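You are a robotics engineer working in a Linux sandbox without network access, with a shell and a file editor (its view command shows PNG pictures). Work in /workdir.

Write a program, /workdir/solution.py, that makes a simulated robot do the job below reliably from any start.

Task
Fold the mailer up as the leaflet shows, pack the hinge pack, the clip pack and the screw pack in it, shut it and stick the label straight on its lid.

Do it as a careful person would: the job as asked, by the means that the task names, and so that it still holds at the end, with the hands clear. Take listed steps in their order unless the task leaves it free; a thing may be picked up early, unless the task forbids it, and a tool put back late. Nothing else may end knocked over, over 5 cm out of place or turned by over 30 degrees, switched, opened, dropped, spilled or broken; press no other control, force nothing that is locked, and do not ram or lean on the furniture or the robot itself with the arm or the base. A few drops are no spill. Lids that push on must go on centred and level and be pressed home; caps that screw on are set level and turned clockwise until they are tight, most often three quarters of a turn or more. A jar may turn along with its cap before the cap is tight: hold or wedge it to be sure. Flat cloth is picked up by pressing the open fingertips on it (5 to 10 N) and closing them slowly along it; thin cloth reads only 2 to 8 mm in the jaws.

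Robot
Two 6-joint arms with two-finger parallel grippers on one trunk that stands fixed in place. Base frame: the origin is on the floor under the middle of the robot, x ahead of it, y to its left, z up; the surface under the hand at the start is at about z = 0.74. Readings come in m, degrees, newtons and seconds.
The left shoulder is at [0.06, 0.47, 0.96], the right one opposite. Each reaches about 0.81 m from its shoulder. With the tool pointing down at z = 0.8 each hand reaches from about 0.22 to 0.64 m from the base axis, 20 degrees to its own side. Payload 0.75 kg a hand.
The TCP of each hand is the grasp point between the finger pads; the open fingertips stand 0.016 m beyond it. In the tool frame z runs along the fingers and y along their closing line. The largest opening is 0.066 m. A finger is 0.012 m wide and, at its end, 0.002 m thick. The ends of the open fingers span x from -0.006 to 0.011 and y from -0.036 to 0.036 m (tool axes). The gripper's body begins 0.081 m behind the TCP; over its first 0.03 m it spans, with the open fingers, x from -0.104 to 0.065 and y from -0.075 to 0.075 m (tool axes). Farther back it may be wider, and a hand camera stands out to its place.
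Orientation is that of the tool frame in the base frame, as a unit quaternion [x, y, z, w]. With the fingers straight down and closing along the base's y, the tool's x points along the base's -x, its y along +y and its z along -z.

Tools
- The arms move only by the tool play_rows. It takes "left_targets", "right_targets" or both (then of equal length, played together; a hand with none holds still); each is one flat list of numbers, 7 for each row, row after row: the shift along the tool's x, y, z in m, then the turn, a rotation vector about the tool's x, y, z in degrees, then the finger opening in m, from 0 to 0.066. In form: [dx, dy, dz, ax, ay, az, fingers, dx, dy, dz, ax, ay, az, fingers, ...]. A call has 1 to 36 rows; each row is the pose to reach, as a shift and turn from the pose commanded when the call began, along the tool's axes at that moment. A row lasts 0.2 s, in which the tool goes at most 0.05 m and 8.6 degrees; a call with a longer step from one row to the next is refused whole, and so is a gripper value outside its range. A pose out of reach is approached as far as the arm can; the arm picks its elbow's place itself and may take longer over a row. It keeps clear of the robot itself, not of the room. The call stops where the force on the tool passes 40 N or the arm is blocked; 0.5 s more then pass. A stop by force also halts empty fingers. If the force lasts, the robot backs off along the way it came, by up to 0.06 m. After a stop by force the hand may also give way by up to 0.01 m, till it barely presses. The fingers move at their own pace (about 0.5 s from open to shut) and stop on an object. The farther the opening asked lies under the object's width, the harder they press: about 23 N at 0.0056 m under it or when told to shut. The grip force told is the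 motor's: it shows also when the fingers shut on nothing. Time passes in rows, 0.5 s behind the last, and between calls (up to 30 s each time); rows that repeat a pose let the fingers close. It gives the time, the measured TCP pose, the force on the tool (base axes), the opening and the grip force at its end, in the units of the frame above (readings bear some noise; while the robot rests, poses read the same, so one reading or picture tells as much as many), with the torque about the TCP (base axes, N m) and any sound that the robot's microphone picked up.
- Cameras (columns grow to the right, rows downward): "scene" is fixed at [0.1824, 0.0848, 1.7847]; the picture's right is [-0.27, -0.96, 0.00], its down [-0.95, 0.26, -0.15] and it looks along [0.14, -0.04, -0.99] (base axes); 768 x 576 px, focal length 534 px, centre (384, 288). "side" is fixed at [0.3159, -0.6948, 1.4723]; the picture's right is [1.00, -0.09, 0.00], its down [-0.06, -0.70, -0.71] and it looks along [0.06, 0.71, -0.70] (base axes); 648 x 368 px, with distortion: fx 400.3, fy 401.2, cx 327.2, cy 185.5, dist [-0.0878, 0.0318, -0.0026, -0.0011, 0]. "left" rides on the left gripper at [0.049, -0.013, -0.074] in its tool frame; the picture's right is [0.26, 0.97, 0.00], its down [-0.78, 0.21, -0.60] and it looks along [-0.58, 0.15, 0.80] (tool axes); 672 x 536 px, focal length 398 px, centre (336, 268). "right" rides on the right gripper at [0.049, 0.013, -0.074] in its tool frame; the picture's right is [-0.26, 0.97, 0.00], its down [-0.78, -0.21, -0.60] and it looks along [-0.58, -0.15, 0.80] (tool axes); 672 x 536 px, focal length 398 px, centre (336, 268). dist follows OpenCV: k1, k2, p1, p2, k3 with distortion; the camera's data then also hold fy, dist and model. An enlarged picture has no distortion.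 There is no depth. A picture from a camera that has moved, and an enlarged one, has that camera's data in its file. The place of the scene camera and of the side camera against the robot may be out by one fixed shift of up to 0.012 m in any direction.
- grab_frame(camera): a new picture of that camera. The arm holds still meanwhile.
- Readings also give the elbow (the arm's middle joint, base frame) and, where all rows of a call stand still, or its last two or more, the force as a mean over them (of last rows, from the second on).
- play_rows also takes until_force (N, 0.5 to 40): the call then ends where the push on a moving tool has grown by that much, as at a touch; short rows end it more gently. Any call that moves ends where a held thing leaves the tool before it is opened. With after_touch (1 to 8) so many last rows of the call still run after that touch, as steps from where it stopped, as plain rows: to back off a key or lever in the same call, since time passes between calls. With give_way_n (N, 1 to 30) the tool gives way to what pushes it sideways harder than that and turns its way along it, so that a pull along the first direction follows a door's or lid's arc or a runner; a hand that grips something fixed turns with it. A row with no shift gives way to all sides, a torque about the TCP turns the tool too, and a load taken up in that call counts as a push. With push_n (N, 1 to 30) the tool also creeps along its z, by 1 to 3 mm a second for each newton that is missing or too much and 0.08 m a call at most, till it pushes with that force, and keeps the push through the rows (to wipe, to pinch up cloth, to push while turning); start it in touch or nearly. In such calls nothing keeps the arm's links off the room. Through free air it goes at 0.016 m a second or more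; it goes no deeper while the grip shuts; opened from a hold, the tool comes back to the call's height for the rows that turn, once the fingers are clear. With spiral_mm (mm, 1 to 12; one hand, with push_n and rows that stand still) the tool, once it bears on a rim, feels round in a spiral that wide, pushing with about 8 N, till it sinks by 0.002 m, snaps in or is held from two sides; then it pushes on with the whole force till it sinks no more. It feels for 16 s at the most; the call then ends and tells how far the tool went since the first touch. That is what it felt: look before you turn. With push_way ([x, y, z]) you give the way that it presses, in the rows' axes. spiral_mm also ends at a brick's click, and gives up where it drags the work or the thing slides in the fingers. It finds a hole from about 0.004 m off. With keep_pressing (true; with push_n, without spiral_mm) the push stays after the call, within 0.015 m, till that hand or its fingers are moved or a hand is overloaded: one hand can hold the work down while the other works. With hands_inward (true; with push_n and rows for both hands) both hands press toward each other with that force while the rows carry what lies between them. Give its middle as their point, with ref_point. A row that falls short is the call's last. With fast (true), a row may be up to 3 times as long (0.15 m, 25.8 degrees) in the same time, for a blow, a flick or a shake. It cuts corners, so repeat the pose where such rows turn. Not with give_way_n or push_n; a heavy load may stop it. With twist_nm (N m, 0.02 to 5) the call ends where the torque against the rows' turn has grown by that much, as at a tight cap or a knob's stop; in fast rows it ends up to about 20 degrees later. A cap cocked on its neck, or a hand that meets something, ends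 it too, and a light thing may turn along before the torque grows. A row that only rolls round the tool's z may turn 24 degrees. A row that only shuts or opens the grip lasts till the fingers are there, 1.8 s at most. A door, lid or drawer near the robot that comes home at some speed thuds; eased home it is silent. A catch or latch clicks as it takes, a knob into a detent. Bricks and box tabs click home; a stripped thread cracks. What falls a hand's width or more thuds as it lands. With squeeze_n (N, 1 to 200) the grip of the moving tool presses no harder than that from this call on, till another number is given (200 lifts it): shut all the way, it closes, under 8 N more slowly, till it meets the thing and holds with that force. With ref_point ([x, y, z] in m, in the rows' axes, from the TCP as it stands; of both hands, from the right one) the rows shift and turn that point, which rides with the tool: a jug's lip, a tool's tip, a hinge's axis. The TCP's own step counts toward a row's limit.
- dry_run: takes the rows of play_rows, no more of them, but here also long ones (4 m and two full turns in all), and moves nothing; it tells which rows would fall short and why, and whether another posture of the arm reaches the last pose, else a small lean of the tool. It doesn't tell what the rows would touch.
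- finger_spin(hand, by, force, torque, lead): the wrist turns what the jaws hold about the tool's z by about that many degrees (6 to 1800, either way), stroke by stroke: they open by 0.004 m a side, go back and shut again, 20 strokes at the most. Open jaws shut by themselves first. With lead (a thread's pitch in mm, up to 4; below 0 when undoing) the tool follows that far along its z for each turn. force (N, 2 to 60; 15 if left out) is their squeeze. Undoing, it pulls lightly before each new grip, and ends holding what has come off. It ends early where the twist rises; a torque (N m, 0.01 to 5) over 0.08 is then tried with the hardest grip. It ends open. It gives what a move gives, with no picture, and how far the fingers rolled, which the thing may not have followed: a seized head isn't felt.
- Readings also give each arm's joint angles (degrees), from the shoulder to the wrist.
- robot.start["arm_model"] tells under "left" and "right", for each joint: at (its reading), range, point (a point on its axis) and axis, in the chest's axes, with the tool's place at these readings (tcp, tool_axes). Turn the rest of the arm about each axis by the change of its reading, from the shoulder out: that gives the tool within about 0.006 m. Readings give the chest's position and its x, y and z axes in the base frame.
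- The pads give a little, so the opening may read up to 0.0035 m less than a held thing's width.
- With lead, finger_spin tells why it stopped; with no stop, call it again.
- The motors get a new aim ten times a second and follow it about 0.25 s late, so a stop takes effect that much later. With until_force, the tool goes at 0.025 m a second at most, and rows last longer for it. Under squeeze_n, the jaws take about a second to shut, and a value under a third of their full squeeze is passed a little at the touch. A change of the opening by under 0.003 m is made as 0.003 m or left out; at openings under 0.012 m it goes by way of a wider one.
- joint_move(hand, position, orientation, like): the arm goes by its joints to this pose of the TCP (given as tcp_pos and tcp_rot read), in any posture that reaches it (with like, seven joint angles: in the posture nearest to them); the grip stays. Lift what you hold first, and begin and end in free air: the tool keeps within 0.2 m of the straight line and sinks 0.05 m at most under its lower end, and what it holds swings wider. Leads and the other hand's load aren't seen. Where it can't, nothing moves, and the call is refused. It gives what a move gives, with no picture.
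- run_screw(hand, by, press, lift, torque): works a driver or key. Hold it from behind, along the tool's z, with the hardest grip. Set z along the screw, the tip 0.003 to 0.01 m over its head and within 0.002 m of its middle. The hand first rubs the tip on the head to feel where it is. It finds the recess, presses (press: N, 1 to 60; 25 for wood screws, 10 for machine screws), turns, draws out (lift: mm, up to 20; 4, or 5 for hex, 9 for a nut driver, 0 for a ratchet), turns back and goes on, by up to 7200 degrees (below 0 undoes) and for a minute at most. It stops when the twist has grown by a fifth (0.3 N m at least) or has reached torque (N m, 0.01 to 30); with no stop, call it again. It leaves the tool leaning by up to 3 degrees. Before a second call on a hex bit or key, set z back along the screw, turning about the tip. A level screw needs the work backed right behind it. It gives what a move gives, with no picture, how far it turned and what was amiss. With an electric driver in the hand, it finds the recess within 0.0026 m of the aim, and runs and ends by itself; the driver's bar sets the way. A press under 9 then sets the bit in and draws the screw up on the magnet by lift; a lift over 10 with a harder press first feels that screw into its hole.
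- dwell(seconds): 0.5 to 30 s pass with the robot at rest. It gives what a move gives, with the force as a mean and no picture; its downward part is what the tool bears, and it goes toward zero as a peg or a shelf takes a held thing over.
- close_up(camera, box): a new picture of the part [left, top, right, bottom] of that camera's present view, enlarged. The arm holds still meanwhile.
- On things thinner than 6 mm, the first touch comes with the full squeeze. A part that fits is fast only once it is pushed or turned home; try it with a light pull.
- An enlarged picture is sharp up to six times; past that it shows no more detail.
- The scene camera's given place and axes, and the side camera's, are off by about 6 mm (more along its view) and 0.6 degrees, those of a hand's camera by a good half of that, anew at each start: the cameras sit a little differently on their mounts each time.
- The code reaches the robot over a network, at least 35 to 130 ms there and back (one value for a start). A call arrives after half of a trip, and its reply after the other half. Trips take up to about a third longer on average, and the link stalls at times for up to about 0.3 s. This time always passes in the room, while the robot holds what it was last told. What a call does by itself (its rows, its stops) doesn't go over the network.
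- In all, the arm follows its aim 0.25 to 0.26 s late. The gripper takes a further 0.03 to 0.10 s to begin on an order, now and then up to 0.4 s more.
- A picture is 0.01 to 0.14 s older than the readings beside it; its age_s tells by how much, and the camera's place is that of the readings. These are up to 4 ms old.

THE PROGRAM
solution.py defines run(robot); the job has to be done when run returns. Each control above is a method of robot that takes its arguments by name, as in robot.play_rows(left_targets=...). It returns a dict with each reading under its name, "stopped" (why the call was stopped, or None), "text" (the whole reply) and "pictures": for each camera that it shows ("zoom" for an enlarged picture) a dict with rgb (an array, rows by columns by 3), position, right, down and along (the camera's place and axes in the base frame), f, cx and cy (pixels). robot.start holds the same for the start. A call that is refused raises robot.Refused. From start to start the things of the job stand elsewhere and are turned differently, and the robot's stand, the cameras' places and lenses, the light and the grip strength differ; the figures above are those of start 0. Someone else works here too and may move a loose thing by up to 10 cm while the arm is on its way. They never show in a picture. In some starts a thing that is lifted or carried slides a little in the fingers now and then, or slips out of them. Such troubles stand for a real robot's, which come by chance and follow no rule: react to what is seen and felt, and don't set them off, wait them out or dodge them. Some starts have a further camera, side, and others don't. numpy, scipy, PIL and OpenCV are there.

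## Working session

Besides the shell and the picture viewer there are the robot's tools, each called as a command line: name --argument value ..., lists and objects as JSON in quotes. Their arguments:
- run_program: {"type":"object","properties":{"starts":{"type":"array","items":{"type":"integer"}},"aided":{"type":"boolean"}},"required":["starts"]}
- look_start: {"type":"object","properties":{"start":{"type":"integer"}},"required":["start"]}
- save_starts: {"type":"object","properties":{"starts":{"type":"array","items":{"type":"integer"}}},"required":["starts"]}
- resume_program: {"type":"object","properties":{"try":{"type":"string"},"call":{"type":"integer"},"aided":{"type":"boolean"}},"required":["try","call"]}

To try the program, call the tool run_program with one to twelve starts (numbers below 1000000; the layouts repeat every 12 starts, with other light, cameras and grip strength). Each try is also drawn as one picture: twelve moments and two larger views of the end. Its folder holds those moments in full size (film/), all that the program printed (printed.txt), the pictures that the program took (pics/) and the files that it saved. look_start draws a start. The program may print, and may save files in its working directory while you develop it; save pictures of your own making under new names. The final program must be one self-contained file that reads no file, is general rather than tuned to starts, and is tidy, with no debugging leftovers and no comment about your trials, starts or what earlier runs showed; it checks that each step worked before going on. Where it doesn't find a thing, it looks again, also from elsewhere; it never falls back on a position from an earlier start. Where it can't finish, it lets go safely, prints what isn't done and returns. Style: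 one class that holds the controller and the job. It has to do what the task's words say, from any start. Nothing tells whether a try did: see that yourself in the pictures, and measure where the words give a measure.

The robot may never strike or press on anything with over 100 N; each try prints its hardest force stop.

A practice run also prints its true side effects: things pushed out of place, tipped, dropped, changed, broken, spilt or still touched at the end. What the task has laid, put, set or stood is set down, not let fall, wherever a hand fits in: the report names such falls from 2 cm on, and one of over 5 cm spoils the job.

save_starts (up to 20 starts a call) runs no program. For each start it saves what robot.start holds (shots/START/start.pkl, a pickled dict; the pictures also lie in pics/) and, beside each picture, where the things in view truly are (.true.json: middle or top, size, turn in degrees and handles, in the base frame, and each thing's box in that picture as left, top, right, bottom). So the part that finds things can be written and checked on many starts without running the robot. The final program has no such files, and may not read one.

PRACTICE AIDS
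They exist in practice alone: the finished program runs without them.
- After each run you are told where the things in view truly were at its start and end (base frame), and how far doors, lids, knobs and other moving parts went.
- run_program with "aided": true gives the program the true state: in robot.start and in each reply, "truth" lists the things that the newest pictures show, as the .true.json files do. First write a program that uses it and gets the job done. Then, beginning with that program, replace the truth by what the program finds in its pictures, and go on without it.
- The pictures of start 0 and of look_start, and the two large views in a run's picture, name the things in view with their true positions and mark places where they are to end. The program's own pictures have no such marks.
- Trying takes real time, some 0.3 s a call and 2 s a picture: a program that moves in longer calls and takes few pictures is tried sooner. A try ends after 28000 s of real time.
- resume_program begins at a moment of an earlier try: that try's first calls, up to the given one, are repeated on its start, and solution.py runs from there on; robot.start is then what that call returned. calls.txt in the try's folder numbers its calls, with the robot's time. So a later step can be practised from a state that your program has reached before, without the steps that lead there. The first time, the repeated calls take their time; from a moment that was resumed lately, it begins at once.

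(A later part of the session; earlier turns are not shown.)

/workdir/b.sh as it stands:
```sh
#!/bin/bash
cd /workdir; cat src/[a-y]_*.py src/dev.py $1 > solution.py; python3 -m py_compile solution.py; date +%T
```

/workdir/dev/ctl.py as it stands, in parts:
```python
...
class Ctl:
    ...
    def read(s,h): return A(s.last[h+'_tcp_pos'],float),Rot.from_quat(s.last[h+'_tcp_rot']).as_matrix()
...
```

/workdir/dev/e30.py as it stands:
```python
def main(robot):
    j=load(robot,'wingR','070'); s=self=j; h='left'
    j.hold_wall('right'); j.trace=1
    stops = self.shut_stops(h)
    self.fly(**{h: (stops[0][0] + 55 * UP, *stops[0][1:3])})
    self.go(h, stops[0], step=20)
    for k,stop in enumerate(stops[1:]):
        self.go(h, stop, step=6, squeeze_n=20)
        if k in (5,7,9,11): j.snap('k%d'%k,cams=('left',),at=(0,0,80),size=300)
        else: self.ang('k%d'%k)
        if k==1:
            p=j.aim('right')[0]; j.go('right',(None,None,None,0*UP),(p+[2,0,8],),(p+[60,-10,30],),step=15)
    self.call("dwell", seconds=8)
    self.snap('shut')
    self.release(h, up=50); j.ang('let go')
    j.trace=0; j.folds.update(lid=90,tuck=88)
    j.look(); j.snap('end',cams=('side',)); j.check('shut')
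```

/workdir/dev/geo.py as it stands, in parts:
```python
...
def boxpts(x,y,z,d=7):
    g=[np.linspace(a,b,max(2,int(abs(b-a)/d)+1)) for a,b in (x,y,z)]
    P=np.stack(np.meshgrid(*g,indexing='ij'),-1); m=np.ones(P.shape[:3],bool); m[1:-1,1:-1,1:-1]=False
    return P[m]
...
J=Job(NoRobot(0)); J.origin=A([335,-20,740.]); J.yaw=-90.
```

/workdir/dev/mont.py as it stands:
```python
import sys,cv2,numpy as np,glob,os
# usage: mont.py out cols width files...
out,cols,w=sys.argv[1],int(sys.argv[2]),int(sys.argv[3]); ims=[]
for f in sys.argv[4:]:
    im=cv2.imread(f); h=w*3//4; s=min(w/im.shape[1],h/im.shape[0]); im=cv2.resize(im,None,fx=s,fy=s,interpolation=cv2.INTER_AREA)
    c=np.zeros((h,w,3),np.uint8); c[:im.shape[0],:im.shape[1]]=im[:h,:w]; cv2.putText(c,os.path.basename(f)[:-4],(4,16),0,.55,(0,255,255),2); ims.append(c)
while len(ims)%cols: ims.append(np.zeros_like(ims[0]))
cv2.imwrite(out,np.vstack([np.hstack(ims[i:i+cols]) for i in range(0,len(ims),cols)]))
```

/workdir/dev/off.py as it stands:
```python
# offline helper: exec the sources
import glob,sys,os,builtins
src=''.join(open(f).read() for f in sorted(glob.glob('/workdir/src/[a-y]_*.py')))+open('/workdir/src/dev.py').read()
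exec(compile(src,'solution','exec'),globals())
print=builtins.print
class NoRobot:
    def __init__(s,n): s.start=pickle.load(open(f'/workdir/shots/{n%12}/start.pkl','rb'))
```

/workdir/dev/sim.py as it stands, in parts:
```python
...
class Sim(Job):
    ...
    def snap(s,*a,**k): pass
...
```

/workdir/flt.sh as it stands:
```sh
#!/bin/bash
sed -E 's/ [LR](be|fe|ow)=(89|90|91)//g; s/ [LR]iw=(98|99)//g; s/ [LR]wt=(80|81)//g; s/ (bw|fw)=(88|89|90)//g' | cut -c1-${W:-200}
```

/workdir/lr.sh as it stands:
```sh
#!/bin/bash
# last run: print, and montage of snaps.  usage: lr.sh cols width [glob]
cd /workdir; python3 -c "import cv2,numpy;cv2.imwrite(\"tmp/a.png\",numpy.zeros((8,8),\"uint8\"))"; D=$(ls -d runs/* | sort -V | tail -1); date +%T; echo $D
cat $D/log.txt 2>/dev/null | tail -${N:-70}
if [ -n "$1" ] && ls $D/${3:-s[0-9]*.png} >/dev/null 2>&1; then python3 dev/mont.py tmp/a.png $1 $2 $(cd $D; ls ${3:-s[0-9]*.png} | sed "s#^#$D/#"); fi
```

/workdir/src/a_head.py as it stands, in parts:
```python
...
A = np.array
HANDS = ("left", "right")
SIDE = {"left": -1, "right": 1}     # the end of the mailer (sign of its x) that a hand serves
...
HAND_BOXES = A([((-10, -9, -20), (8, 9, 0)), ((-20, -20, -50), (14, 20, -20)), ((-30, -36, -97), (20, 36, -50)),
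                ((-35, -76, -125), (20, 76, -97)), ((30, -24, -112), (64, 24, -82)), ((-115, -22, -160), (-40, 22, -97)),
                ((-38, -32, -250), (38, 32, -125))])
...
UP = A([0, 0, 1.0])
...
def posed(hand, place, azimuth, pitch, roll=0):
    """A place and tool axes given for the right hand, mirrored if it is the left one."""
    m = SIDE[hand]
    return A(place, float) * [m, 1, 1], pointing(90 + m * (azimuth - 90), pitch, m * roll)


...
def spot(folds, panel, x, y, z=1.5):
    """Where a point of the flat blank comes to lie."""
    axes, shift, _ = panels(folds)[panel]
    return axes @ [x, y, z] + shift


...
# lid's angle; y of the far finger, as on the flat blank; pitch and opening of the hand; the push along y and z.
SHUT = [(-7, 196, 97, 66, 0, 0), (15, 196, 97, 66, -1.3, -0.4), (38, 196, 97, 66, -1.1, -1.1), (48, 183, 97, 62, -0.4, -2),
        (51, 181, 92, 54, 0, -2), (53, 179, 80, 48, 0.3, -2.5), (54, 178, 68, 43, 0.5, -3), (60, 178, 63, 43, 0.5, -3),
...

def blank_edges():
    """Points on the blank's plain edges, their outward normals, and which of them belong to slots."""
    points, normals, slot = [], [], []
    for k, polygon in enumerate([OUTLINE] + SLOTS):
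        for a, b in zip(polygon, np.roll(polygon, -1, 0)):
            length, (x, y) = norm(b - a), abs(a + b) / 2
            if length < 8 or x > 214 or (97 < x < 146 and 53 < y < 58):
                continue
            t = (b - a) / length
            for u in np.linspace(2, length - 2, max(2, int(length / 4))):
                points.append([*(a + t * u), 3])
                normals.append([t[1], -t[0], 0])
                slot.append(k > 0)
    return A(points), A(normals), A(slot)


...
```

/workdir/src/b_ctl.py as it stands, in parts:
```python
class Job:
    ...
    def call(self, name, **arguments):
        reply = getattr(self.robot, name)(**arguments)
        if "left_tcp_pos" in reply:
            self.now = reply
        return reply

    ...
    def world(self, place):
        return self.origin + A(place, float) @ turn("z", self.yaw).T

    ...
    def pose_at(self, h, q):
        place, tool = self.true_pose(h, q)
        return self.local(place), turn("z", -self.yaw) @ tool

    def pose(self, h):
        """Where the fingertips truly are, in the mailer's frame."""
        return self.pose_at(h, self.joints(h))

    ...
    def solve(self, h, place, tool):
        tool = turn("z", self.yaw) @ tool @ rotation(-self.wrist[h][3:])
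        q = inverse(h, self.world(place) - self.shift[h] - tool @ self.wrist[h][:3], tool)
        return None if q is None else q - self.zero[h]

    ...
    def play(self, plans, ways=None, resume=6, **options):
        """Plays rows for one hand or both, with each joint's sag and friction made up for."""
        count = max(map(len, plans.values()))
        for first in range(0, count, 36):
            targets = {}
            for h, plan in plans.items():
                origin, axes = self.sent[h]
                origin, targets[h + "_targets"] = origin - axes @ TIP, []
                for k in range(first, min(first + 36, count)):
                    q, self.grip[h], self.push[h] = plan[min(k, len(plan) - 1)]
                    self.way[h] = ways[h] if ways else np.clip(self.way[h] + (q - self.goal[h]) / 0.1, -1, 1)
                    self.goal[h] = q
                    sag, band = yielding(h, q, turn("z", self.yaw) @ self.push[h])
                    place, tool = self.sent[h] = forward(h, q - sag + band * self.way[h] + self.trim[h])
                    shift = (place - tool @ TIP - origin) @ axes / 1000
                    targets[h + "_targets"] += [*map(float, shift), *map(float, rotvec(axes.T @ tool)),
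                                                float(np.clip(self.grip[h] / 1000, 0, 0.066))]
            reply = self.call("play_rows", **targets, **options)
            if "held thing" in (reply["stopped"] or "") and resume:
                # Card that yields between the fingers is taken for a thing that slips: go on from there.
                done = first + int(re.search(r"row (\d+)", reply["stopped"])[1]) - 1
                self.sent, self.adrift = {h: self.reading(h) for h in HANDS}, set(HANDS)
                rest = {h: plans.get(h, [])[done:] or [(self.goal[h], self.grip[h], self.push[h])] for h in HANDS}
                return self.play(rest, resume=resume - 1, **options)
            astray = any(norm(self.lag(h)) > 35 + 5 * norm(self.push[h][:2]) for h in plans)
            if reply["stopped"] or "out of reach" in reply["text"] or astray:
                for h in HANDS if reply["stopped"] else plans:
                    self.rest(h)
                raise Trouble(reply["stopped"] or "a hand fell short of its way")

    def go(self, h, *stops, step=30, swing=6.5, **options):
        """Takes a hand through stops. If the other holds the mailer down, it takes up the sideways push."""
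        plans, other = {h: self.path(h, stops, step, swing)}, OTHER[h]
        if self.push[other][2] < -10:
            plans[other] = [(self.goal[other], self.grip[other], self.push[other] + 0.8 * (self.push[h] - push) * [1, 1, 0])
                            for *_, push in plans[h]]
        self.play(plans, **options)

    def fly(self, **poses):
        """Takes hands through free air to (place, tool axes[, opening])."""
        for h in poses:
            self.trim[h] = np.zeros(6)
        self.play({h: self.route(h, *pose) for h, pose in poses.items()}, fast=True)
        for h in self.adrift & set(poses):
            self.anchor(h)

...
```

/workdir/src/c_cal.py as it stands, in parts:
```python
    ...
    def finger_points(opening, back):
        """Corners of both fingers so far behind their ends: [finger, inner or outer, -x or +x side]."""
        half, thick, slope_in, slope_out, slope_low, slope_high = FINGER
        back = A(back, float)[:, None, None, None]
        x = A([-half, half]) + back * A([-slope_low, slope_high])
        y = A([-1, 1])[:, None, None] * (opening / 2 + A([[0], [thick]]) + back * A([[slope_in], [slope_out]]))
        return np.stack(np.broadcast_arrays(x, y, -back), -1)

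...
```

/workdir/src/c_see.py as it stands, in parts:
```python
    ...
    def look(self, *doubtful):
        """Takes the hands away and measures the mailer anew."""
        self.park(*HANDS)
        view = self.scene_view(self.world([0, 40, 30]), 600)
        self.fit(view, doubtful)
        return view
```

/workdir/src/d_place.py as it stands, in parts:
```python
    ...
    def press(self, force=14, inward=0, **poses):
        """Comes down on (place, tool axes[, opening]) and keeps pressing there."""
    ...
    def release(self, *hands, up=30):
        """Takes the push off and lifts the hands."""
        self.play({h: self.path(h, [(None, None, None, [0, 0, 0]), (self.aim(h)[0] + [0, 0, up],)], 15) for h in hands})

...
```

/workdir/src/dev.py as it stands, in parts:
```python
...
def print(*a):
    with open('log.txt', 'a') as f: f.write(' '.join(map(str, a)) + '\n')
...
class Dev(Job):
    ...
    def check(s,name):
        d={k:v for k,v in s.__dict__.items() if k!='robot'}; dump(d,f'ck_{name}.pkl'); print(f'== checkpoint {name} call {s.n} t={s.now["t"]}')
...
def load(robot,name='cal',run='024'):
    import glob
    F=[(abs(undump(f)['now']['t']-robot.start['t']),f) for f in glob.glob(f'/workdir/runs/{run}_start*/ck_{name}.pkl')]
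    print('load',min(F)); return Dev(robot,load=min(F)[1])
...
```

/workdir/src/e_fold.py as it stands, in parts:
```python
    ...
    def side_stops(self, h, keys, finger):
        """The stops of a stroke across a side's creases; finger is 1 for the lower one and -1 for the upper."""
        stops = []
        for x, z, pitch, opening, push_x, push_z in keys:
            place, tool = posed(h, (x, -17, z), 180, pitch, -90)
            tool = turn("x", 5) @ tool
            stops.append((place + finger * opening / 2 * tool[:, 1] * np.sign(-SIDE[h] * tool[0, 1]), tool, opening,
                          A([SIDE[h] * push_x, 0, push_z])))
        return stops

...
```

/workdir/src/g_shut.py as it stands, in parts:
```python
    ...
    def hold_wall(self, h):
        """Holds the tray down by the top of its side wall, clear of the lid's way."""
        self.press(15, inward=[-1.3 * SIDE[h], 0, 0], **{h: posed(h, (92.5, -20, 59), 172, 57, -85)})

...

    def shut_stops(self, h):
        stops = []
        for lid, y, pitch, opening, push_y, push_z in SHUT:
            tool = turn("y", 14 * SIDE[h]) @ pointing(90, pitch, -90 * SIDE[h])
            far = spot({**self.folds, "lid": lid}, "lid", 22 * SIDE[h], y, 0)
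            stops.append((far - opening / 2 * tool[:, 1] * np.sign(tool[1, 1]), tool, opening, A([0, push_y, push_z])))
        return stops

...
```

resume_program --try "070_start4" --call 604 --aided true

```text
start 4: the program ran to its end; ended at 968 s after 44 calls; force stops 0; side effects: none; picture: runs/072_start4/film.png
truly, at the start (base frame, m): mailer middle [0.445, 0.052, 0.741], turned 132.0 degrees; hinge pack middle [0.326, 0.297, 0.748], turned 48.0 degrees; mailer inside top [0.442, 0.049, 0.743], turned 132.0 degrees; clip pack middle [0.466, 0.257, 0.748], turned -32.0 degrees; screw pack middle [0.52, 0.369, 0.748], turned -151.0 degrees; label middle [0.499, -0.4, 0.815], turned -89.0 degrees; mailer right inner wall middle [0.32, 0.191, 0.741], turned to 0.0 degrees (shut 90.0, open 0.0); mailer right wall top middle [0.34, 0.169, 0.741], turned to 0.0 degrees (shut 90.0, open 0.0); mailer lid middle [0.324, -0.056, 0.741], turned to -0.0 degrees (shut 90.0, open 0.0); mailer right outer wall middle [0.361, 0.146, 0.741], turned to -0.0 degrees (shut 90.0, open 0.0); mailer back wall middle [0.384, -0.002, 0.741], turned to -0.0 degrees (shut 90.0, open 0.0); mailer right front ear middle [0.425, 0.194, 0.741], turned to -0.0 degrees (shut 90.0, open 0.0); mailer left lid wing middle [0.395, -0.136, 0.741], turned to 0.0 degrees (shut 90.0, open 0.0); mailer tuck flap middle [0.268, -0.107, 0.741], turned to -0.0 degrees (shut 90.0, open 0.0); mailer left back ear middle [0.464, -0.09, 0.741], turned to 0.0 degrees (shut 90.0, open 0.0); mailer right lid wing middle [0.252, 0.023, 0.741], turned to 0.0 degrees (shut 90.0, open 0.0)
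truly, at the end (base frame, m): mailer middle [0.33, 0.048, 0.741], turned -89.0 degrees; hinge pack middle [0.342, -0.003, 0.751], turned 5.0 degrees; mailer inside top [0.334, 0.048, 0.743], turned -89.0 degrees; clip pack middle [0.341, 0.099, 0.751], turned -178.0 degrees; screw pack middle [0.338, 0.049, 0.751], turned -177.0 degrees; label middle [0.499, -0.4, 0.815], turned -89.0 degrees; mailer left lid wing middle [0.354, 0.136, 0.846], turned to 86.2 degrees (shut 90.0, open 0.0); label feeder middle [0.539, -0.399, 0.777], turned -89.0 degrees; mailer left wall top middle [0.328, 0.143, 0.797], turned to 80.8 degrees (shut 90.0, open 0.0); mailer left outer wall middle [0.328, 0.146, 0.769], turned to 89.6 degrees (shut 90.0, open 0.0); mailer left inner wall middle [0.328, 0.139, 0.771], turned to 98.4 degrees (shut 90.0, open 0.0); mailer tuck flap middle [0.344, 0.048, 0.907], turned to 62.6 degrees (shut 90.0, open 0.0); mailer right lid wing middle [0.357, -0.039, 0.846], turned to 89.2 degrees (shut 90.0, open 0.0); mailer lid middle [0.376, 0.048, 0.848], turned to 10.2 degrees (shut 90.0, open 0.0); mailer right wall top middle [0.331, -0.048, 0.797], turned to 82.0 degrees (shut 90.0, open 0.0); mailer right outer wall middle [0.331, -0.051, 0.769], turned to 89.5 degrees (shut 90.0, open 0.0)
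truly, parts that move: mailer right inner wall turns from 90 (shut) to 0 (open) degrees: 0 at the start, 0 to 97.2 on the way, 97.2 at the end; mailer right wall top turns from 90 (shut) to 0 (open) degrees: 0 at the start, 0 to 82 on the way, 82 at the end; mailer lid turns from 90 (shut) to 0 (open) degrees: -0 at the start, -1.4 to 31.5 on the way, 10.2 at the end; mailer right outer wall turns from 90 (shut) to 0 (open) degrees: -0 at the start, -0 to 89.5 on the way, 89.5 at the end; mailer back wall turns from 90 (shut) to 0 (open) degrees: -0 at the start, -0 to 91.4 on the way, 90.1 at the end; mailer right front ear turns from 90 (shut) to 0 (open) degrees: -0 at the start, -0 to -0 on the way, -0 at the end; mailer left lid wing turns from 90 (shut) to 0 (open) degrees: 0 at the start, 0 to 86.3 on the way, 86.2 at the end; mailer tuck flap turns from 90 (shut) to 0 (open) degrees: -0 at the start, -0 to 120.4 on the way, 62.6 at the end
```

```bash
cd /workdir && N=90 ./lr.sh 4 460 | ./flt.sh | sed 's/ | r p=.*//'
```

```text
10:32:58
runs/072_start4
load (0.10000000000002274, '/workdir/runs/070_start4/ck_wingR.pkl')
   609 t=927.9 l p=[-21.3  35.  145.8] e=[ 1.6 -2.6 -0.3] F=[0. 0. 0.] op=66
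   610 t=929.6 l p=[-21.7   3.1 145.4] e=[ 1.3 -1.3 -0. ] F=[ 0.  -1.3 -0.4] op=66
  ## k0 box [-5.  2.  2.] 1 tilt 0  bw=91 Llidwing=86 lid=11 Riw=97 Rlidwing=89 Rwt=82 tuckflap=66
   612 t=931.5 l p=[-22.2 -27.2 133.8] e=[0.7 0.1 2.3] F=[ 0.  -1.1 -1.1] op=66
  ## k1 box [-5.  1.  1.] 1 tilt 0  bw=91 Llidwing=86 lid=32 Riw=97 Rlidwing=89 Rwt=82 tuckflap=66
   614 t=934.2 l p=[-21.  -29.7 134. ] e=[ 2.  -2.4  2.5] F=[ 0.  -1.1 -1.1] op=66
   615 t=936.1 l p=[-19.6 -22.5 122.9] e=[ 3.3  5.  10.5] F=[ 0.  -0.4 -2. ] op=64
  ## k2 box [ -4. -11.   1.] 5 tilt 0  bw=91 Llidwing=86 lid=24 Riw=97 Rwt=82 tuckflap=83
   617 t=937.3 l p=[-20.6 -13.9 122.2] e=[ 1.7 11.  16.6] F=[ 0.  0. -2.] op=55
  ## k3 box [ -4. -13.   1.] 6 tilt 0  bw=91 Llidwing=86 lid=18 Riw=97 Rlidwing=89 Rwt=82 tuckflap=100
STOP 619 stopped in row 2 (left hand): the held thing left the tool; the commanded pose is now the measured one
   620 t=940.1 l p=[-20.9 -14.8 109.7] e=[ 0.1  6.8 12.3] F=[ 0.   0.3 -2.5] op=48
   620 t=940.1 l p=[-20.9 -14.8 109.7] e=[ 0.1  6.8 12.3] F=[ 0.   0.3 -2.5] op=48
  ## k4 box [ -3. -17.   1.] 7 tilt 0  bw=91 Llidwing=86 lid=21 Riw=97 Rlidwing=89 Rwt=82 tuckflap=115
STOP 622 stopped in row 2 (left hand): the held thing left the tool; the commanded pose is now the measured one
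   623 t=942.3 l p=[-18.7 -12.7 104.7] e=[ 1.3  5.2 12.6] F=[ 0.   0.5 -3. ] op=42
   623 t=942.3 l p=[-18.7 -12.7 104.7] e=[ 1.3  5.2 12.6] F=[ 0.   0.5 -3. ] op=42
  ## k5 box [ -2. -22.   1.] 7 tilt 0  bw=91 Llidwing=86 lid=19 Riw=97 Rlidwing=89 Rwt=82 tuckflap=120
   625 t=943.6 l p=[-17.6 -14.3  96.4] e=[ 2.   7.  11.9] F=[ 0.   0.5 -3. ] op=42
  ## k6 box [ -2. -22.   1.] 7 tilt 0  bw=91 Llidwing=86 lid=24 Riw=97 Rlidwing=89 Rwt=82 tuckflap=119
STOP 627 stopped in row 2 (left hand): the held thing left the tool; the commanded pose is now the measured one
   628 t=945.7 l p=[-19.  -17.7  85.2] e=[0.5 5.4 8. ] F=[ 0.   0.5 -4. ] op=42
   628 t=945.7 l p=[-19.  -17.7  85.2] e=[0.5 5.4 8. ] F=[ 0.   0.5 -4. ] op=42
  ## k7 box [ -3. -28.   1.] 8 tilt 0  bw=91 Llidwing=86 lid=28 Rlidwing=89 Rwt=82 tuckflap=69
STOP 630 stopped in row 2 (left hand): the held thing left the tool; the commanded pose is now the measured one
   631 t=948.4 l p=[-20.1 -13.5  85.8] e=[ 0.3 12.5 11.8] F=[ 0.   0.3 -6. ] op=39
   631 t=948.4 l p=[-20.1 -13.5  85.8] e=[ 0.3 12.5 11.8] F=[ 0.   0.3 -6. ] op=39
  ## k8 box [ -2. -34.   1.] 7 tilt 0  bw=91 Llidwing=86 lid=17 Riw=97 Rlidwing=89 Rwt=82 tuckflap=75
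   633 t=949.5 l p=[-21.2 -12.9  87.4] e=[ 0.  15.4 16.4] F=[ 0.  0. -7.] op=38
  ## k9 box [ -3. -39.   1.] 5 tilt 0  bw=91 Llidwing=86 lid=8 Riw=97 Rlidwing=89 Rwt=82 tuckflap=78
   635 t=951.3 l p=[-20.7 -37.   73.5] e=[0.3 2.3 5.7] F=[ 0.  0. -4.] op=57
  ## k10 box [ -2. -53.   1.] 6 tilt 0  bw=91 Llidwing=86 lid=16 Rlidwing=89 Rwt=82 tuckflap=80
   637 t=952.4 l p=[-18.4 -35.3  72.9] e=[ 2.7  5.6 16.8] F=[ 0.  0. -8.] op=57
  ## k11 box [ -1. -53.   2.] 6 tilt 0  Llidwing=86 lid=18 Rlidwing=89 Rwt=82 tuckflap=82
  ## shut box [ -1. -53.   2.] 5 tilt 0  Llidwing=86 lid=18 Rlidwing=89 Rwt=82 tuckflap=82
   641 t=962.9 l p=[-18.1 -38.8 116.6] e=[ 2.9  2.2 10.4] F=[0. 0. 0.] op=59
  ## let go box [ -1. -54.   1.] 6 tilt 0  Llidwing=86 lid=14 Riw=97 Rlidwing=89 Rwt=82 tuckflap=69
  ## look box [ -4. -16.   1.] 1 tilt 0  Llidwing=86 lid=10 Rlidwing=89 Rwt=82 tuckflap=63
     fit 0.677 [346.1  43.9] -89.9 front=95 back=89 lid=90(10) tuck=88(63) frontEL=89(90) frontER=90 backEL=89 backER=90 wingL=96(86) wingR=96(89) outerL=90(90) outerR=90 topL=90(81) topR=90(82) inner
  ## end box [ -4. -16.   1.] 1 tilt 0  Llidwing=86 lid=10 Rlidwing=89 Rwt=82 tuckflap=63
== checkpoint shut call 648 t=966.9
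```

View /workdir/tmp/a.png

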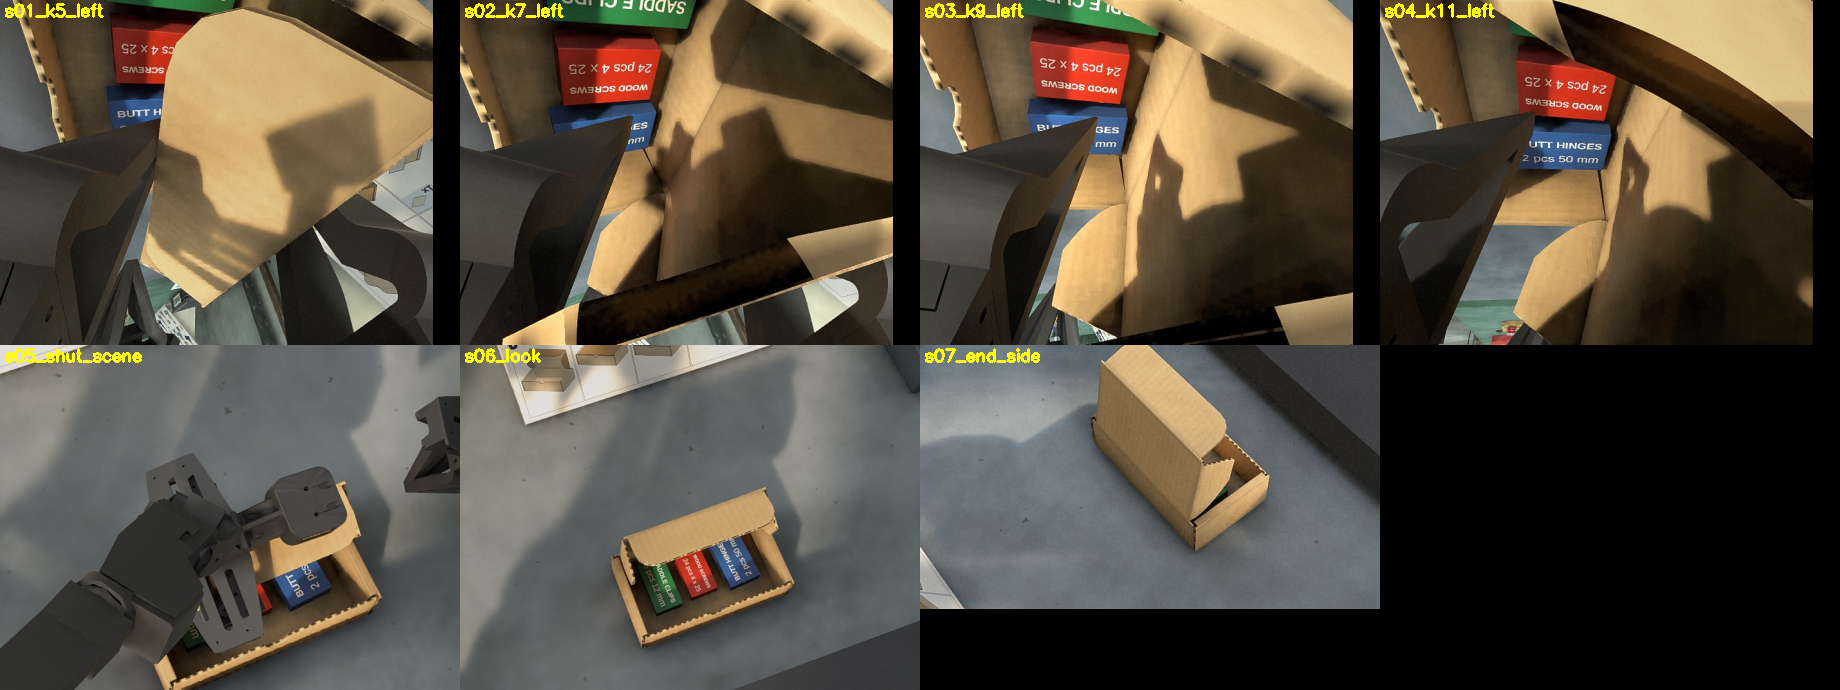

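```bash
cd /workdir && cat > tmp/h3.py <<'E'
exec(open('/workdir/dev/geo.py').read())
B=np.vstack([boxpts(*zip(*b),d=5) for b in HAND_BOXES[1:]])
for Y in (40,0):
  J.origin=A([380,Y,740.])
  for h in HANDS:
    res=[]
    for az,pitch,roll in product(range(120,200,10),(36,42,48,54),(-120,-105,-90,-75,-60,60,75,90,105,120)):
        p,t=posed(h,(93,-28,59),az,pitch,roll)
        q=[J.solve(h,p+u*UP,t) for u in (0,30)]
        if any(v is None for v in q): continue
        m=min(min(v[4]-14,175-abs(v[5]),175-abs(v[3])) for v in q)
        P=B@t.T+p; P[:,0]*=SIDE[h]
        d=np.hypot((P[:,0]-89).clip(0),(np.hypot((P[:,1]-54),(P[:,2]-55.5))-106).clip(0)).min()
        inner=(P[:,0]-0.3*(P[:,2]-59).clip(0,100)).min()
        W=J.world(B@t.T+p); st=np.hypot((W[:,0]-180).clip(0),(W[:,2]-833).clip(0)).min()
        c=Job.finger_points(0,[0]).reshape(-1,3)@t.T; low=c[c[:,2].argmin()]
        res.append((round(min(d,m,st-15,P[:,2].min()-20),1),az,pitch,roll,round(d),round(P[:,0].min()),q[0].round(),low.round(1)))
    res.sort(key=lambda r:-r[0]); print(h,Y)
    for r in res[:7]: print('  ',*r)
E
python3 tmp/h3.py
```

```text
left 40
   8.4 180 36 -90 8 97 [ 29.  29. 124.  97.  45. 124.] [-1.2  4.9 -1.6]
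   8.4 180 36 90 8 97 [ 29.  29. 124.  96.  45. -56.] [-1.2 -4.9 -1.6]
   7.6 170 36 -105 8 96 [ 32.  27. 130. 114.  41. 102.] [-1.1 -4.5 -2.6]
   7.6 170 36 75 8 97 [ 32.  27. 129. 113.  41. -78.] [-1.1 -4.5 -2.6]
   7.6 190 36 -75 8 97 [ 27.  32. 118.  83.  51. 144.] [-1.1  4.5 -2.6]
   7.5 190 36 105 7 96 [ 27.  32. 117.  83.  51. -36.] [-1.1  4.5 -2.6]
   6.7 180 36 -105 7 96 [ 29.  29. 124.  97.  45. 109.] [-1.9 -4.2 -2.6]
right 40
   8.4 180 36 -90 8 97 [ 40.  33. 114. 100.  39. 131.] [ 1.2  4.9 -1.6]
   8.4 180 36 90 8 97 [ 40.  34. 113. 100.  39. -48.] [ 1.2 -4.9 -1.6]
   7.6 170 36 -105 8 96 [ 43.  31. 119. 119.  34. 108.] [ 1.1 -4.5 -2.6]
   7.6 170 36 75 8 97 [ 43.  31. 118. 118.  33. -71.] [ 1.1 -4.5 -2.6]
   7.6 190 36 -75 8 97 [ 37.  36. 107.  86.  46. 152.] [ 1.1  4.5 -2.6]
   7.5 190 36 105 7 96 [ 37.  36. 107.  85.  46. -27.] [ 1.1  4.5 -2.6]
   6.7 180 36 -105 7 96 [ 40.  33. 114. 101.  39. 116.] [ 1.9 -4.2 -2.6]
left 0
   8.4 180 36 -90 8 97 [ 35.  31. 119.  99.  42. 127.] [-1.2  4.9 -1.6]
   8.4 180 36 90 8 97 [ 35.  31. 119.  99.  42. -52.] [-1.2 -4.9 -1.6]
   7.6 170 36 -105 8 96 [ 38.  29. 125. 117.  37. 104.] [-1.1 -4.5 -2.6]
   7.6 170 36 75 8 97 [ 38.  29. 124. 116.  37. -75.] [-1.1 -4.5 -2.6]
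   7.6 190 36 -75 8 97 [ 33.  34. 113.  85.  49. 148.] [-1.1  4.5 -2.6]
   7.5 190 36 105 7 96 [ 32.  34. 112.  85.  49. -32.] [-1.1  4.5 -2.6]
   6.7 180 36 -105 7 96 [ 35.  31. 119. 100.  42. 112.] [-1.9 -4.2 -2.6]
right 0
   8.4 180 36 -90 8 97 [ 35.  31. 119.  99.  42. 127.] [ 1.2  4.9 -1.6]
   8.4 180 36 90 8 97 [ 35.  31. 119.  99.  42. -52.] [ 1.2 -4.9 -1.6]
   7.6 170 36 -105 8 96 [ 38.  29. 125. 117.  37. 104.] [ 1.1 -4.5 -2.6]
   7.6 170 36 75 8 97 [ 38.  29. 124. 116.  37. -75.] [ 1.1 -4.5 -2.6]
   7.6 190 36 -75 8 97 [ 33.  34. 113.  85.  49. 148.] [ 1.1  4.5 -2.6]
   7.5 190 36 105 7 96 [ 32.  34. 112.  85.  49. -32.] [ 1.1  4.5 -2.6]
   6.7 180 36 -105 7 96 [ 35.  31. 119. 100.  42. 112.] [ 1.9 -4.2 -2.6]
```

```bash
cd /workdir && sed -i 's/posed(h, (92.5, -20, 59), 172, 57, -85)/posed(h, (92, -24, 59), 180, 41, -90)/' src/g_shut.py && sed -i '/if k==1:/,+1d' dev/e30.py && sed -i "s/j.trace=0; j.folds/j.trace=0; j.release('right',up=40); j.folds/" dev/e30.py && ./b.sh dev/e30.py
```

```text
10:33:31
```

resume_program --try "070_start4" --call 604 --aided true

```text
start 4: the program ran to its end; ended at 971 s after 46 calls; force stops 0; side effects: none; picture: runs/073_start4/film.png
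truly, at the start (base frame, m): mailer middle [0.445, 0.052, 0.741], turned 132.0 degrees; hinge pack middle [0.326, 0.297, 0.748], turned 48.0 degrees; mailer inside top [0.442, 0.049, 0.743], turned 132.0 degrees; clip pack middle [0.466, 0.257, 0.748], turned -32.0 degrees; screw pack middle [0.52, 0.369, 0.748], turned -151.0 degrees; label middle [0.499, -0.4, 0.815], turned -89.0 degrees; mailer right inner wall middle [0.32, 0.191, 0.741], turned to 0.0 degrees (shut 90.0, open 0.0); mailer right wall top middle [0.34, 0.169, 0.741], turned to 0.0 degrees (shut 90.0, open 0.0); mailer lid middle [0.324, -0.056, 0.741], turned to -0.0 degrees (shut 90.0, open 0.0); mailer right outer wall middle [0.361, 0.146, 0.741], turned to -0.0 degrees (shut 90.0, open 0.0); mailer back wall middle [0.384, -0.002, 0.741], turned to -0.0 degrees (shut 90.0, open 0.0); mailer right front ear middle [0.425, 0.194, 0.741], turned to -0.0 degrees (shut 90.0, open 0.0); mailer left lid wing middle [0.395, -0.136, 0.741], turned to 0.0 degrees (shut 90.0, open 0.0); mailer tuck flap middle [0.268, -0.107, 0.741], turned to -0.0 degrees (shut 90.0, open 0.0); mailer left back ear middle [0.464, -0.09, 0.741], turned to 0.0 degrees (shut 90.0, open 0.0); mailer right lid wing middle [0.252, 0.023, 0.741], turned to 0.0 degrees (shut 90.0, open 0.0)
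truly, at the end (base frame, m): mailer middle [0.375, 0.047, 0.741], turned -88.0 degrees; mailer inside top [0.379, 0.047, 0.743], turned -88.0 degrees; clip pack middle [0.382, 0.099, 0.751], turned -177.0 degrees; screw pack middle [0.379, 0.05, 0.751], turned -178.0 degrees; label middle [0.499, -0.4, 0.815], turned -89.0 degrees; label feeder middle [0.539, -0.399, 0.777], turned -89.0 degrees; mailer left wall top middle [0.372, 0.142, 0.797], turned to 80.8 degrees (shut 90.0, open 0.0); mailer left outer wall middle [0.372, 0.145, 0.769], turned to 89.6 degrees (shut 90.0, open 0.0); mailer left lid wing middle [0.37, 0.134, 0.781], turned to 88.7 degrees (shut 90.0, open 0.0); mailer left inner wall middle [0.372, 0.138, 0.771], turned to 98.4 degrees (shut 90.0, open 0.0); mailer right wall top middle [0.379, -0.048, 0.797], turned to 83.9 degrees (shut 90.0, open 0.0); mailer lid middle [0.376, 0.047, 0.801], turned to 84.0 degrees (shut 90.0, open 0.0); mailer tuck flap middle [0.324, 0.045, 0.781], turned to 95.0 degrees (shut 90.0, open 0.0); mailer right front ear middle [0.348, -0.049, 0.768], turned to 89.5 degrees (shut 90.0, open 0.0); mailer right outer wall middle [0.379, -0.051, 0.769], turned to 89.5 degrees (shut 90.0, open 0.0); mailer right lid wing middle [0.377, -0.04, 0.781], turned to 89.2 degrees (shut 90.0, open 0.0)
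truly, parts that move: mailer right inner wall turns from 90 (shut) to 0 (open) degrees: 0 at the start, 0 to 97.2 on the way, 95.3 at the end; mailer right wall top turns from 90 (shut) to 0 (open) degrees: 0 at the start, 0 to 83.9 on the way, 83.9 at the end; mailer lid turns from 90 (shut) to 0 (open) degrees: -0 at the start, -1.4 to 84.1 on the way, 84 at the end; mailer right outer wall turns from 90 (shut) to 0 (open) degrees: -0 at the start, -0 to 89.6 on the way, 89.5 at the end; mailer back wall turns from 90 (shut) to 0 (open) degrees: -0 at the start, -0 to 91.4 on the way, 91.4 at the end; mailer right front ear turns from 90 (shut) to 0 (open) degrees: -0 at the start, -0 to 89.5 on the way, 89.5 at the end; mailer left lid wing turns from 90 (shut) to 0 (open) degrees: 0 at the start, 0 to 88.7 on the way, 88.7 at the end; mailer tuck flap turns from 90 (shut) to 0 (open) degrees: -0 at the start, -0 to 123.4 on the way, 95 at the end
```

```bash
cd /workdir && N=90 ./lr.sh 4 460 | ./flt.sh | sed 's/ | r p=\(\[[^]]*\]\).*/ r\1/'
```

```text
10:35:17
runs/073_start4
load (0.10000000000002274, '/workdir/runs/070_start4/ck_wingR.pkl')
   612 t=931.8 l p=[-19.9  34.4 146.1] e=[ 3.  -3.2 -0.1] F=[0. 0. 0.] op=66 r[ 93.3 -23.9  56.9]
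   613 t=933.7 l p=[-21.5   3.1 145.2] e=[ 1.5 -1.3 -0.2] F=[ 0.  -1.3 -0.4] op=66 r[ 93.4 -23.9  56.8]
  ## k0 box [-5.  1.  2.] 1 tilt 0  bw=91 Llidwing=86 lid=10 Riw=96 Rlidwing=89 Rwt=84 tuckflap=66
   615 t=935.5 l p=[-22.  -26.6 135. ] e=[1.  0.7 3.5] F=[ 0.  -1.1 -1.1] op=66 r[ 93.2 -23.9  56.7]
  ## k1 box [-6. -1.  1.] 2 tilt 0  bw=91 Llidwing=86 lid=30 Riw=96 Rlidwing=89 Rwt=84 tuckflap=66
   617 t=937.5 l p=[-21.1 -23.3 123.5] e=[ 1.8  4.2 11.1] F=[ 0.  -0.4 -2. ] op=64 r[ 93.4 -24.   56.7]
  ## k2 box [-6. -2.  1.] 3 tilt 0  bw=91 Llidwing=86 lid=31 Riw=96 Rwt=84 tuckflap=76
   619 t=938.6 l p=[-20.8 -14.2 123.1] e=[ 1.4 10.7 17.5] F=[ 0.  0. -2.] op=56 r[ 93.2 -24.1  56.7]
  ## k3 box [-6. -2.  1.] 3 tilt 0  bw=91 Llidwing=86 lid=26 Riw=96 Rlidwing=89 Rwt=84 tuckflap=94
STOP 621 stopped in row 2 (left hand): the held thing left the tool; the commanded pose is now the measured one
   622 t=941.6 l p=[-18.4 -22.2 104.9] e=[ 2.6 -0.6  7.4] F=[ 0.   0.3 -2.5] op=48 r[ 92.9 -24.2  56.9]
   622 t=941.6 l p=[-18.4 -22.2 104.9] e=[ 2.6 -0.6  7.4] F=[ 0.   0.3 -2.5] op=48 r[ 92.9 -24.2  56.9]
  ## k4 box [-6. -2.  1.] 3 tilt 0  bw=91 Llidwing=87 lid=42 Riw=95 Rlidwing=89 Rwt=84 tuckflap=106
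   624 t=942.9 l p=[-16.3 -17.  102.6] e=[ 3.8  0.9 10.5] F=[ 0.   0.5 -3. ] op=43 r[ 93.  -24.2  56.9]
  ## k5 box [-6. -3.  1.] 3 tilt 0  bw=91 Llidwing=87 lid=40 Riw=95 Rlidwing=89 Rwt=84 tuckflap=119
   626 t=943.9 l p=[-15.4 -19.5  95.4] e=[ 4.3  1.8 10.8] F=[ 0.   0.5 -3. ] op=44 r[ 93.  -24.3  56.9]
  ## k6 box [-6. -3.  1.] 3 tilt 0  bw=91 Llidwing=88 lid=45 Riw=95 Rlidwing=89 Rwt=84 tuckflap=121
   628 t=945.0 l p=[-14.9 -21.9  87.2] e=[ 4.6  1.2 10. ] F=[ 0.   0.5 -4. ] op=42 r[ 93.2 -24.3  56.9]
  ## k7 box [-6. -3.  1.] 3 tilt 0  bw=91 Llidwing=88 lid=52 Rlidwing=89 tuckflap=123
STOP 630 stopped in row 2 (left hand): the held thing left the tool; the commanded pose is now the measured one
   631 t=947.3 l p=[-16.5 -27.7  80.7] e=[ 3.8 -1.7  6.6] F=[ 0.   0.3 -6. ] op=38 r[ 93.6 -25.1  56.9]
   631 t=947.3 l p=[-16.5 -27.7  80.7] e=[ 3.8 -1.7  6.6] F=[ 0.   0.3 -6. ] op=38 r[ 93.6 -25.1  56.9]
  ## k8 box [-6. -4.  1.] 4 tilt 0  bw=91 Llidwing=88 lid=62 Rlidwing=89 Rwt=84 tuckflap=121
STOP 633 stopped in row 2 (left hand): the held thing left the tool; the commanded pose is now the measured one
   634 t=949.5 l p=[-17.6 -29.6  78.9] e=[ 3.6 -1.4  7.9] F=[ 0.  0. -7.] op=36 r[ 93.8 -25.   57. ]
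   634 t=949.5 l p=[-17.6 -29.6  78.9] e=[ 3.6 -1.4  7.9] F=[ 0.  0. -7.] op=36 r[ 93.8 -25.   57. ]
  ## k9 box [-7. -3.  1.] 3 tilt 0  bw=91 Llidwing=88 lid=67 Riw=95 Rlidwing=89 Rwt=84 tuckflap=123
   636 t=950.6 l p=[-18.2 -34.6  75.8] e=[2.8 4.7 8. ] F=[ 0.  0. -4.] op=59 r[ 93.7 -25.2  56.9]
  ## k10 box [-7. -4.  2.] 4 tilt 0  bw=91 Llidwing=88 lid=65 Riw=95 Rlidwing=89 Rwt=84 tuckflap=104
   638 t=951.7 l p=[-18.5 -39.4  61.8] e=[2.5 1.5 5.7] F=[ 0.  0. -8.] op=58 r[ 93.8 -25.2  56.9]
  ## k11 box [-7. -5.  1.] 4 tilt 0  bw=91 Llidwing=89 lid=81 Riw=95 Rlidwing=89 Rwt=84 tuckflap=97
  ## shut box [-7. -5.  1.] 4 tilt 0  bw=91 Llidwing=89 lid=83 Riw=95 Rlidwing=89 Rwt=84 tuckflap=96
   642 t=962.3 l p=[-17.8 -38.5 116.6] e=[ 3.2  2.4 10.5] F=[0. 0. 0.] op=58 r[ 93.8 -25.3  56.9]
  ## let go box [-7. -5.  1.] 4 tilt 0  Llidwing=89 lid=84 Riw=95 Rlidwing=89 Rwt=84 tuckflap=95
  ## look box [-4.  2.  1.] 0 tilt 0  Llidwing=89 lid=84 Rwt=84 tuckflap=95
     fit 0.976 [373.1  42.6] -88.5 front=90(89) back=91 lid=90(84) tuck=88(95) frontEL=89(90) frontER=90(90) backEL=89 backER=90 wingL=96(89) wingR=96 outerL=90(90) outerR=90(90) topL=90(81) topR=90(8
  ## end box [-4.  2.  1.] 0 tilt 0  Llidwing=89 lid=84 Rlidwing=89 Rwt=84 tuckflap=95
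== checkpoint shut call 650 t=970.1
```

View /workdir/tmp/a.png

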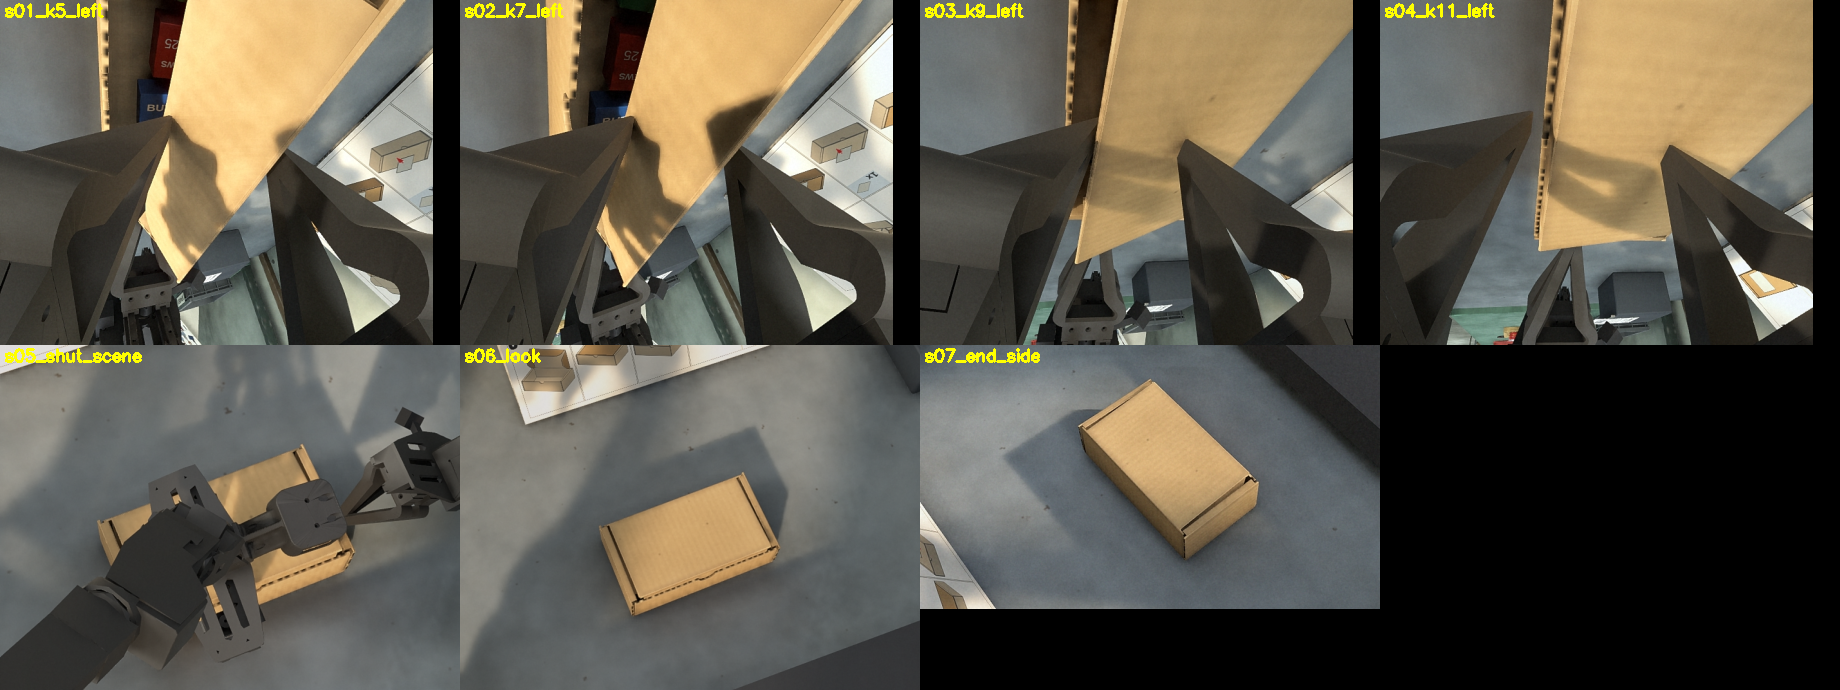

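```bash
cd /workdir && python3 - <<'E'
p='src/a_head.py'; s=open(p).read()
a=s.index('SHUT = ['); b=s.index('def blank_edges')
s=s[:a]+'''TIP_LID = [(-7, 198, 97, 66, 0, 0), (15, 198, 97, 66, -1.3, -0.4), (40, 198, 97, 66, -1, -1.2), (60, 198, 95, 66, -0.7, -2),
           (80, 198, 90, 66, -0.3, -3)]
SHUT = [(60, 198, 95, 66, -0.3, -0.6), (38, 200, 97, 66, 0, 0), (32, 186, 99, 66, 0, 0), (47, 179, 99, 66, -0.3, -1),
        (52, 179, 92, 55, 0, -2), (53, 179, 80, 48, 0.3, -2.5), (54, 178, 68, 43, 0.5, -3), (60, 178, 63, 43, 0.5, -3),
        (66, 177, 60, 43, 0.5, -4), (72, 177, 69, 40, 0.3, -6), (78, 177, 80, 40, 0, -7), (81, 177, 82, 58, 0, -5),
        (90, 177, 82, 58, 0, -14)]


'''+s[b:]
open(p,'w').write(s)
p='src/g_shut.py'; s=open(p).read()
s=s.replace('def shut_stops(self, h):','def shut_stops(self, h, keys):').replace('in SHUT:','in keys:').replace('''spot({**self.folds, "lid": lid}, "lid", 22 * SIDE[h], y, 0)''','''spot({"back": 91, "lid": lid - 1}, "lid", -8 * SIDE[h], y, 0)''').replace('self.press(15, inward=[-1.3','self.press(20, inward=[-1.5')
open(p,'w').write(s)
p='src/b_ctl.py'; s=open(p).read()
s=s.replace('''                self.sent, self.adrift = {h: self.reading''','''                print('   at stop', done, count, [(self.pose(h)[0].round(1), self.pose_at(h, p[min(done, len(p) - 1)][0])[0].round(1)) for h, p in plans.items()])
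                self.sent, self.adrift = {h: self.reading''')
open(p,'w').write(s)
E
cat > dev/e30.py <<'E'
def main(robot):
    j=load(robot,'wingR','070'); s=self=j; h='left'
    j.hold_wall('right'); j.trace=1
    stops = self.shut_stops(h,TIP_LID)
    self.fly(**{h: (stops[0][0] + 55 * UP, *stops[0][1:3])})
    self.go(h, stops[0], step=20)
    for k,stop in enumerate(stops[1:]):
        self.go(h, stop, step=8); j.ang()
    self.call("dwell", seconds=8); j.ang()
    stops = self.shut_stops(h,SHUT)
    self.go(h,*stops[:3],step=12); j.ang('rest'); j.check('tipped')
    self.go(h,*stops[3:9],step=5,squeeze_n=20); j.snap('in',cams=('left',))
    self.go(h,*stops[9:11],step=5); j.snap('in2',cams=('left',))
    self.go(h,*stops[11:],step=5); j.ang()
    self.call("dwell", seconds=8)
    self.snap('shut')
    self.release(h, up=50); j.ang('let go')
    r=j.robot.dry_run(left_targets=[0,0,0.5,0,0,0,0.05]); print(r.keys(), r['text'])
    j.trace=0; j.release('right',up=40); j.folds.update(lid=90,tuck=88)
    j.look(); j.snap('end',cams=('side',)); j.check('shut')
E
./b.sh dev/e30.py
```

```text
10:36:28
```

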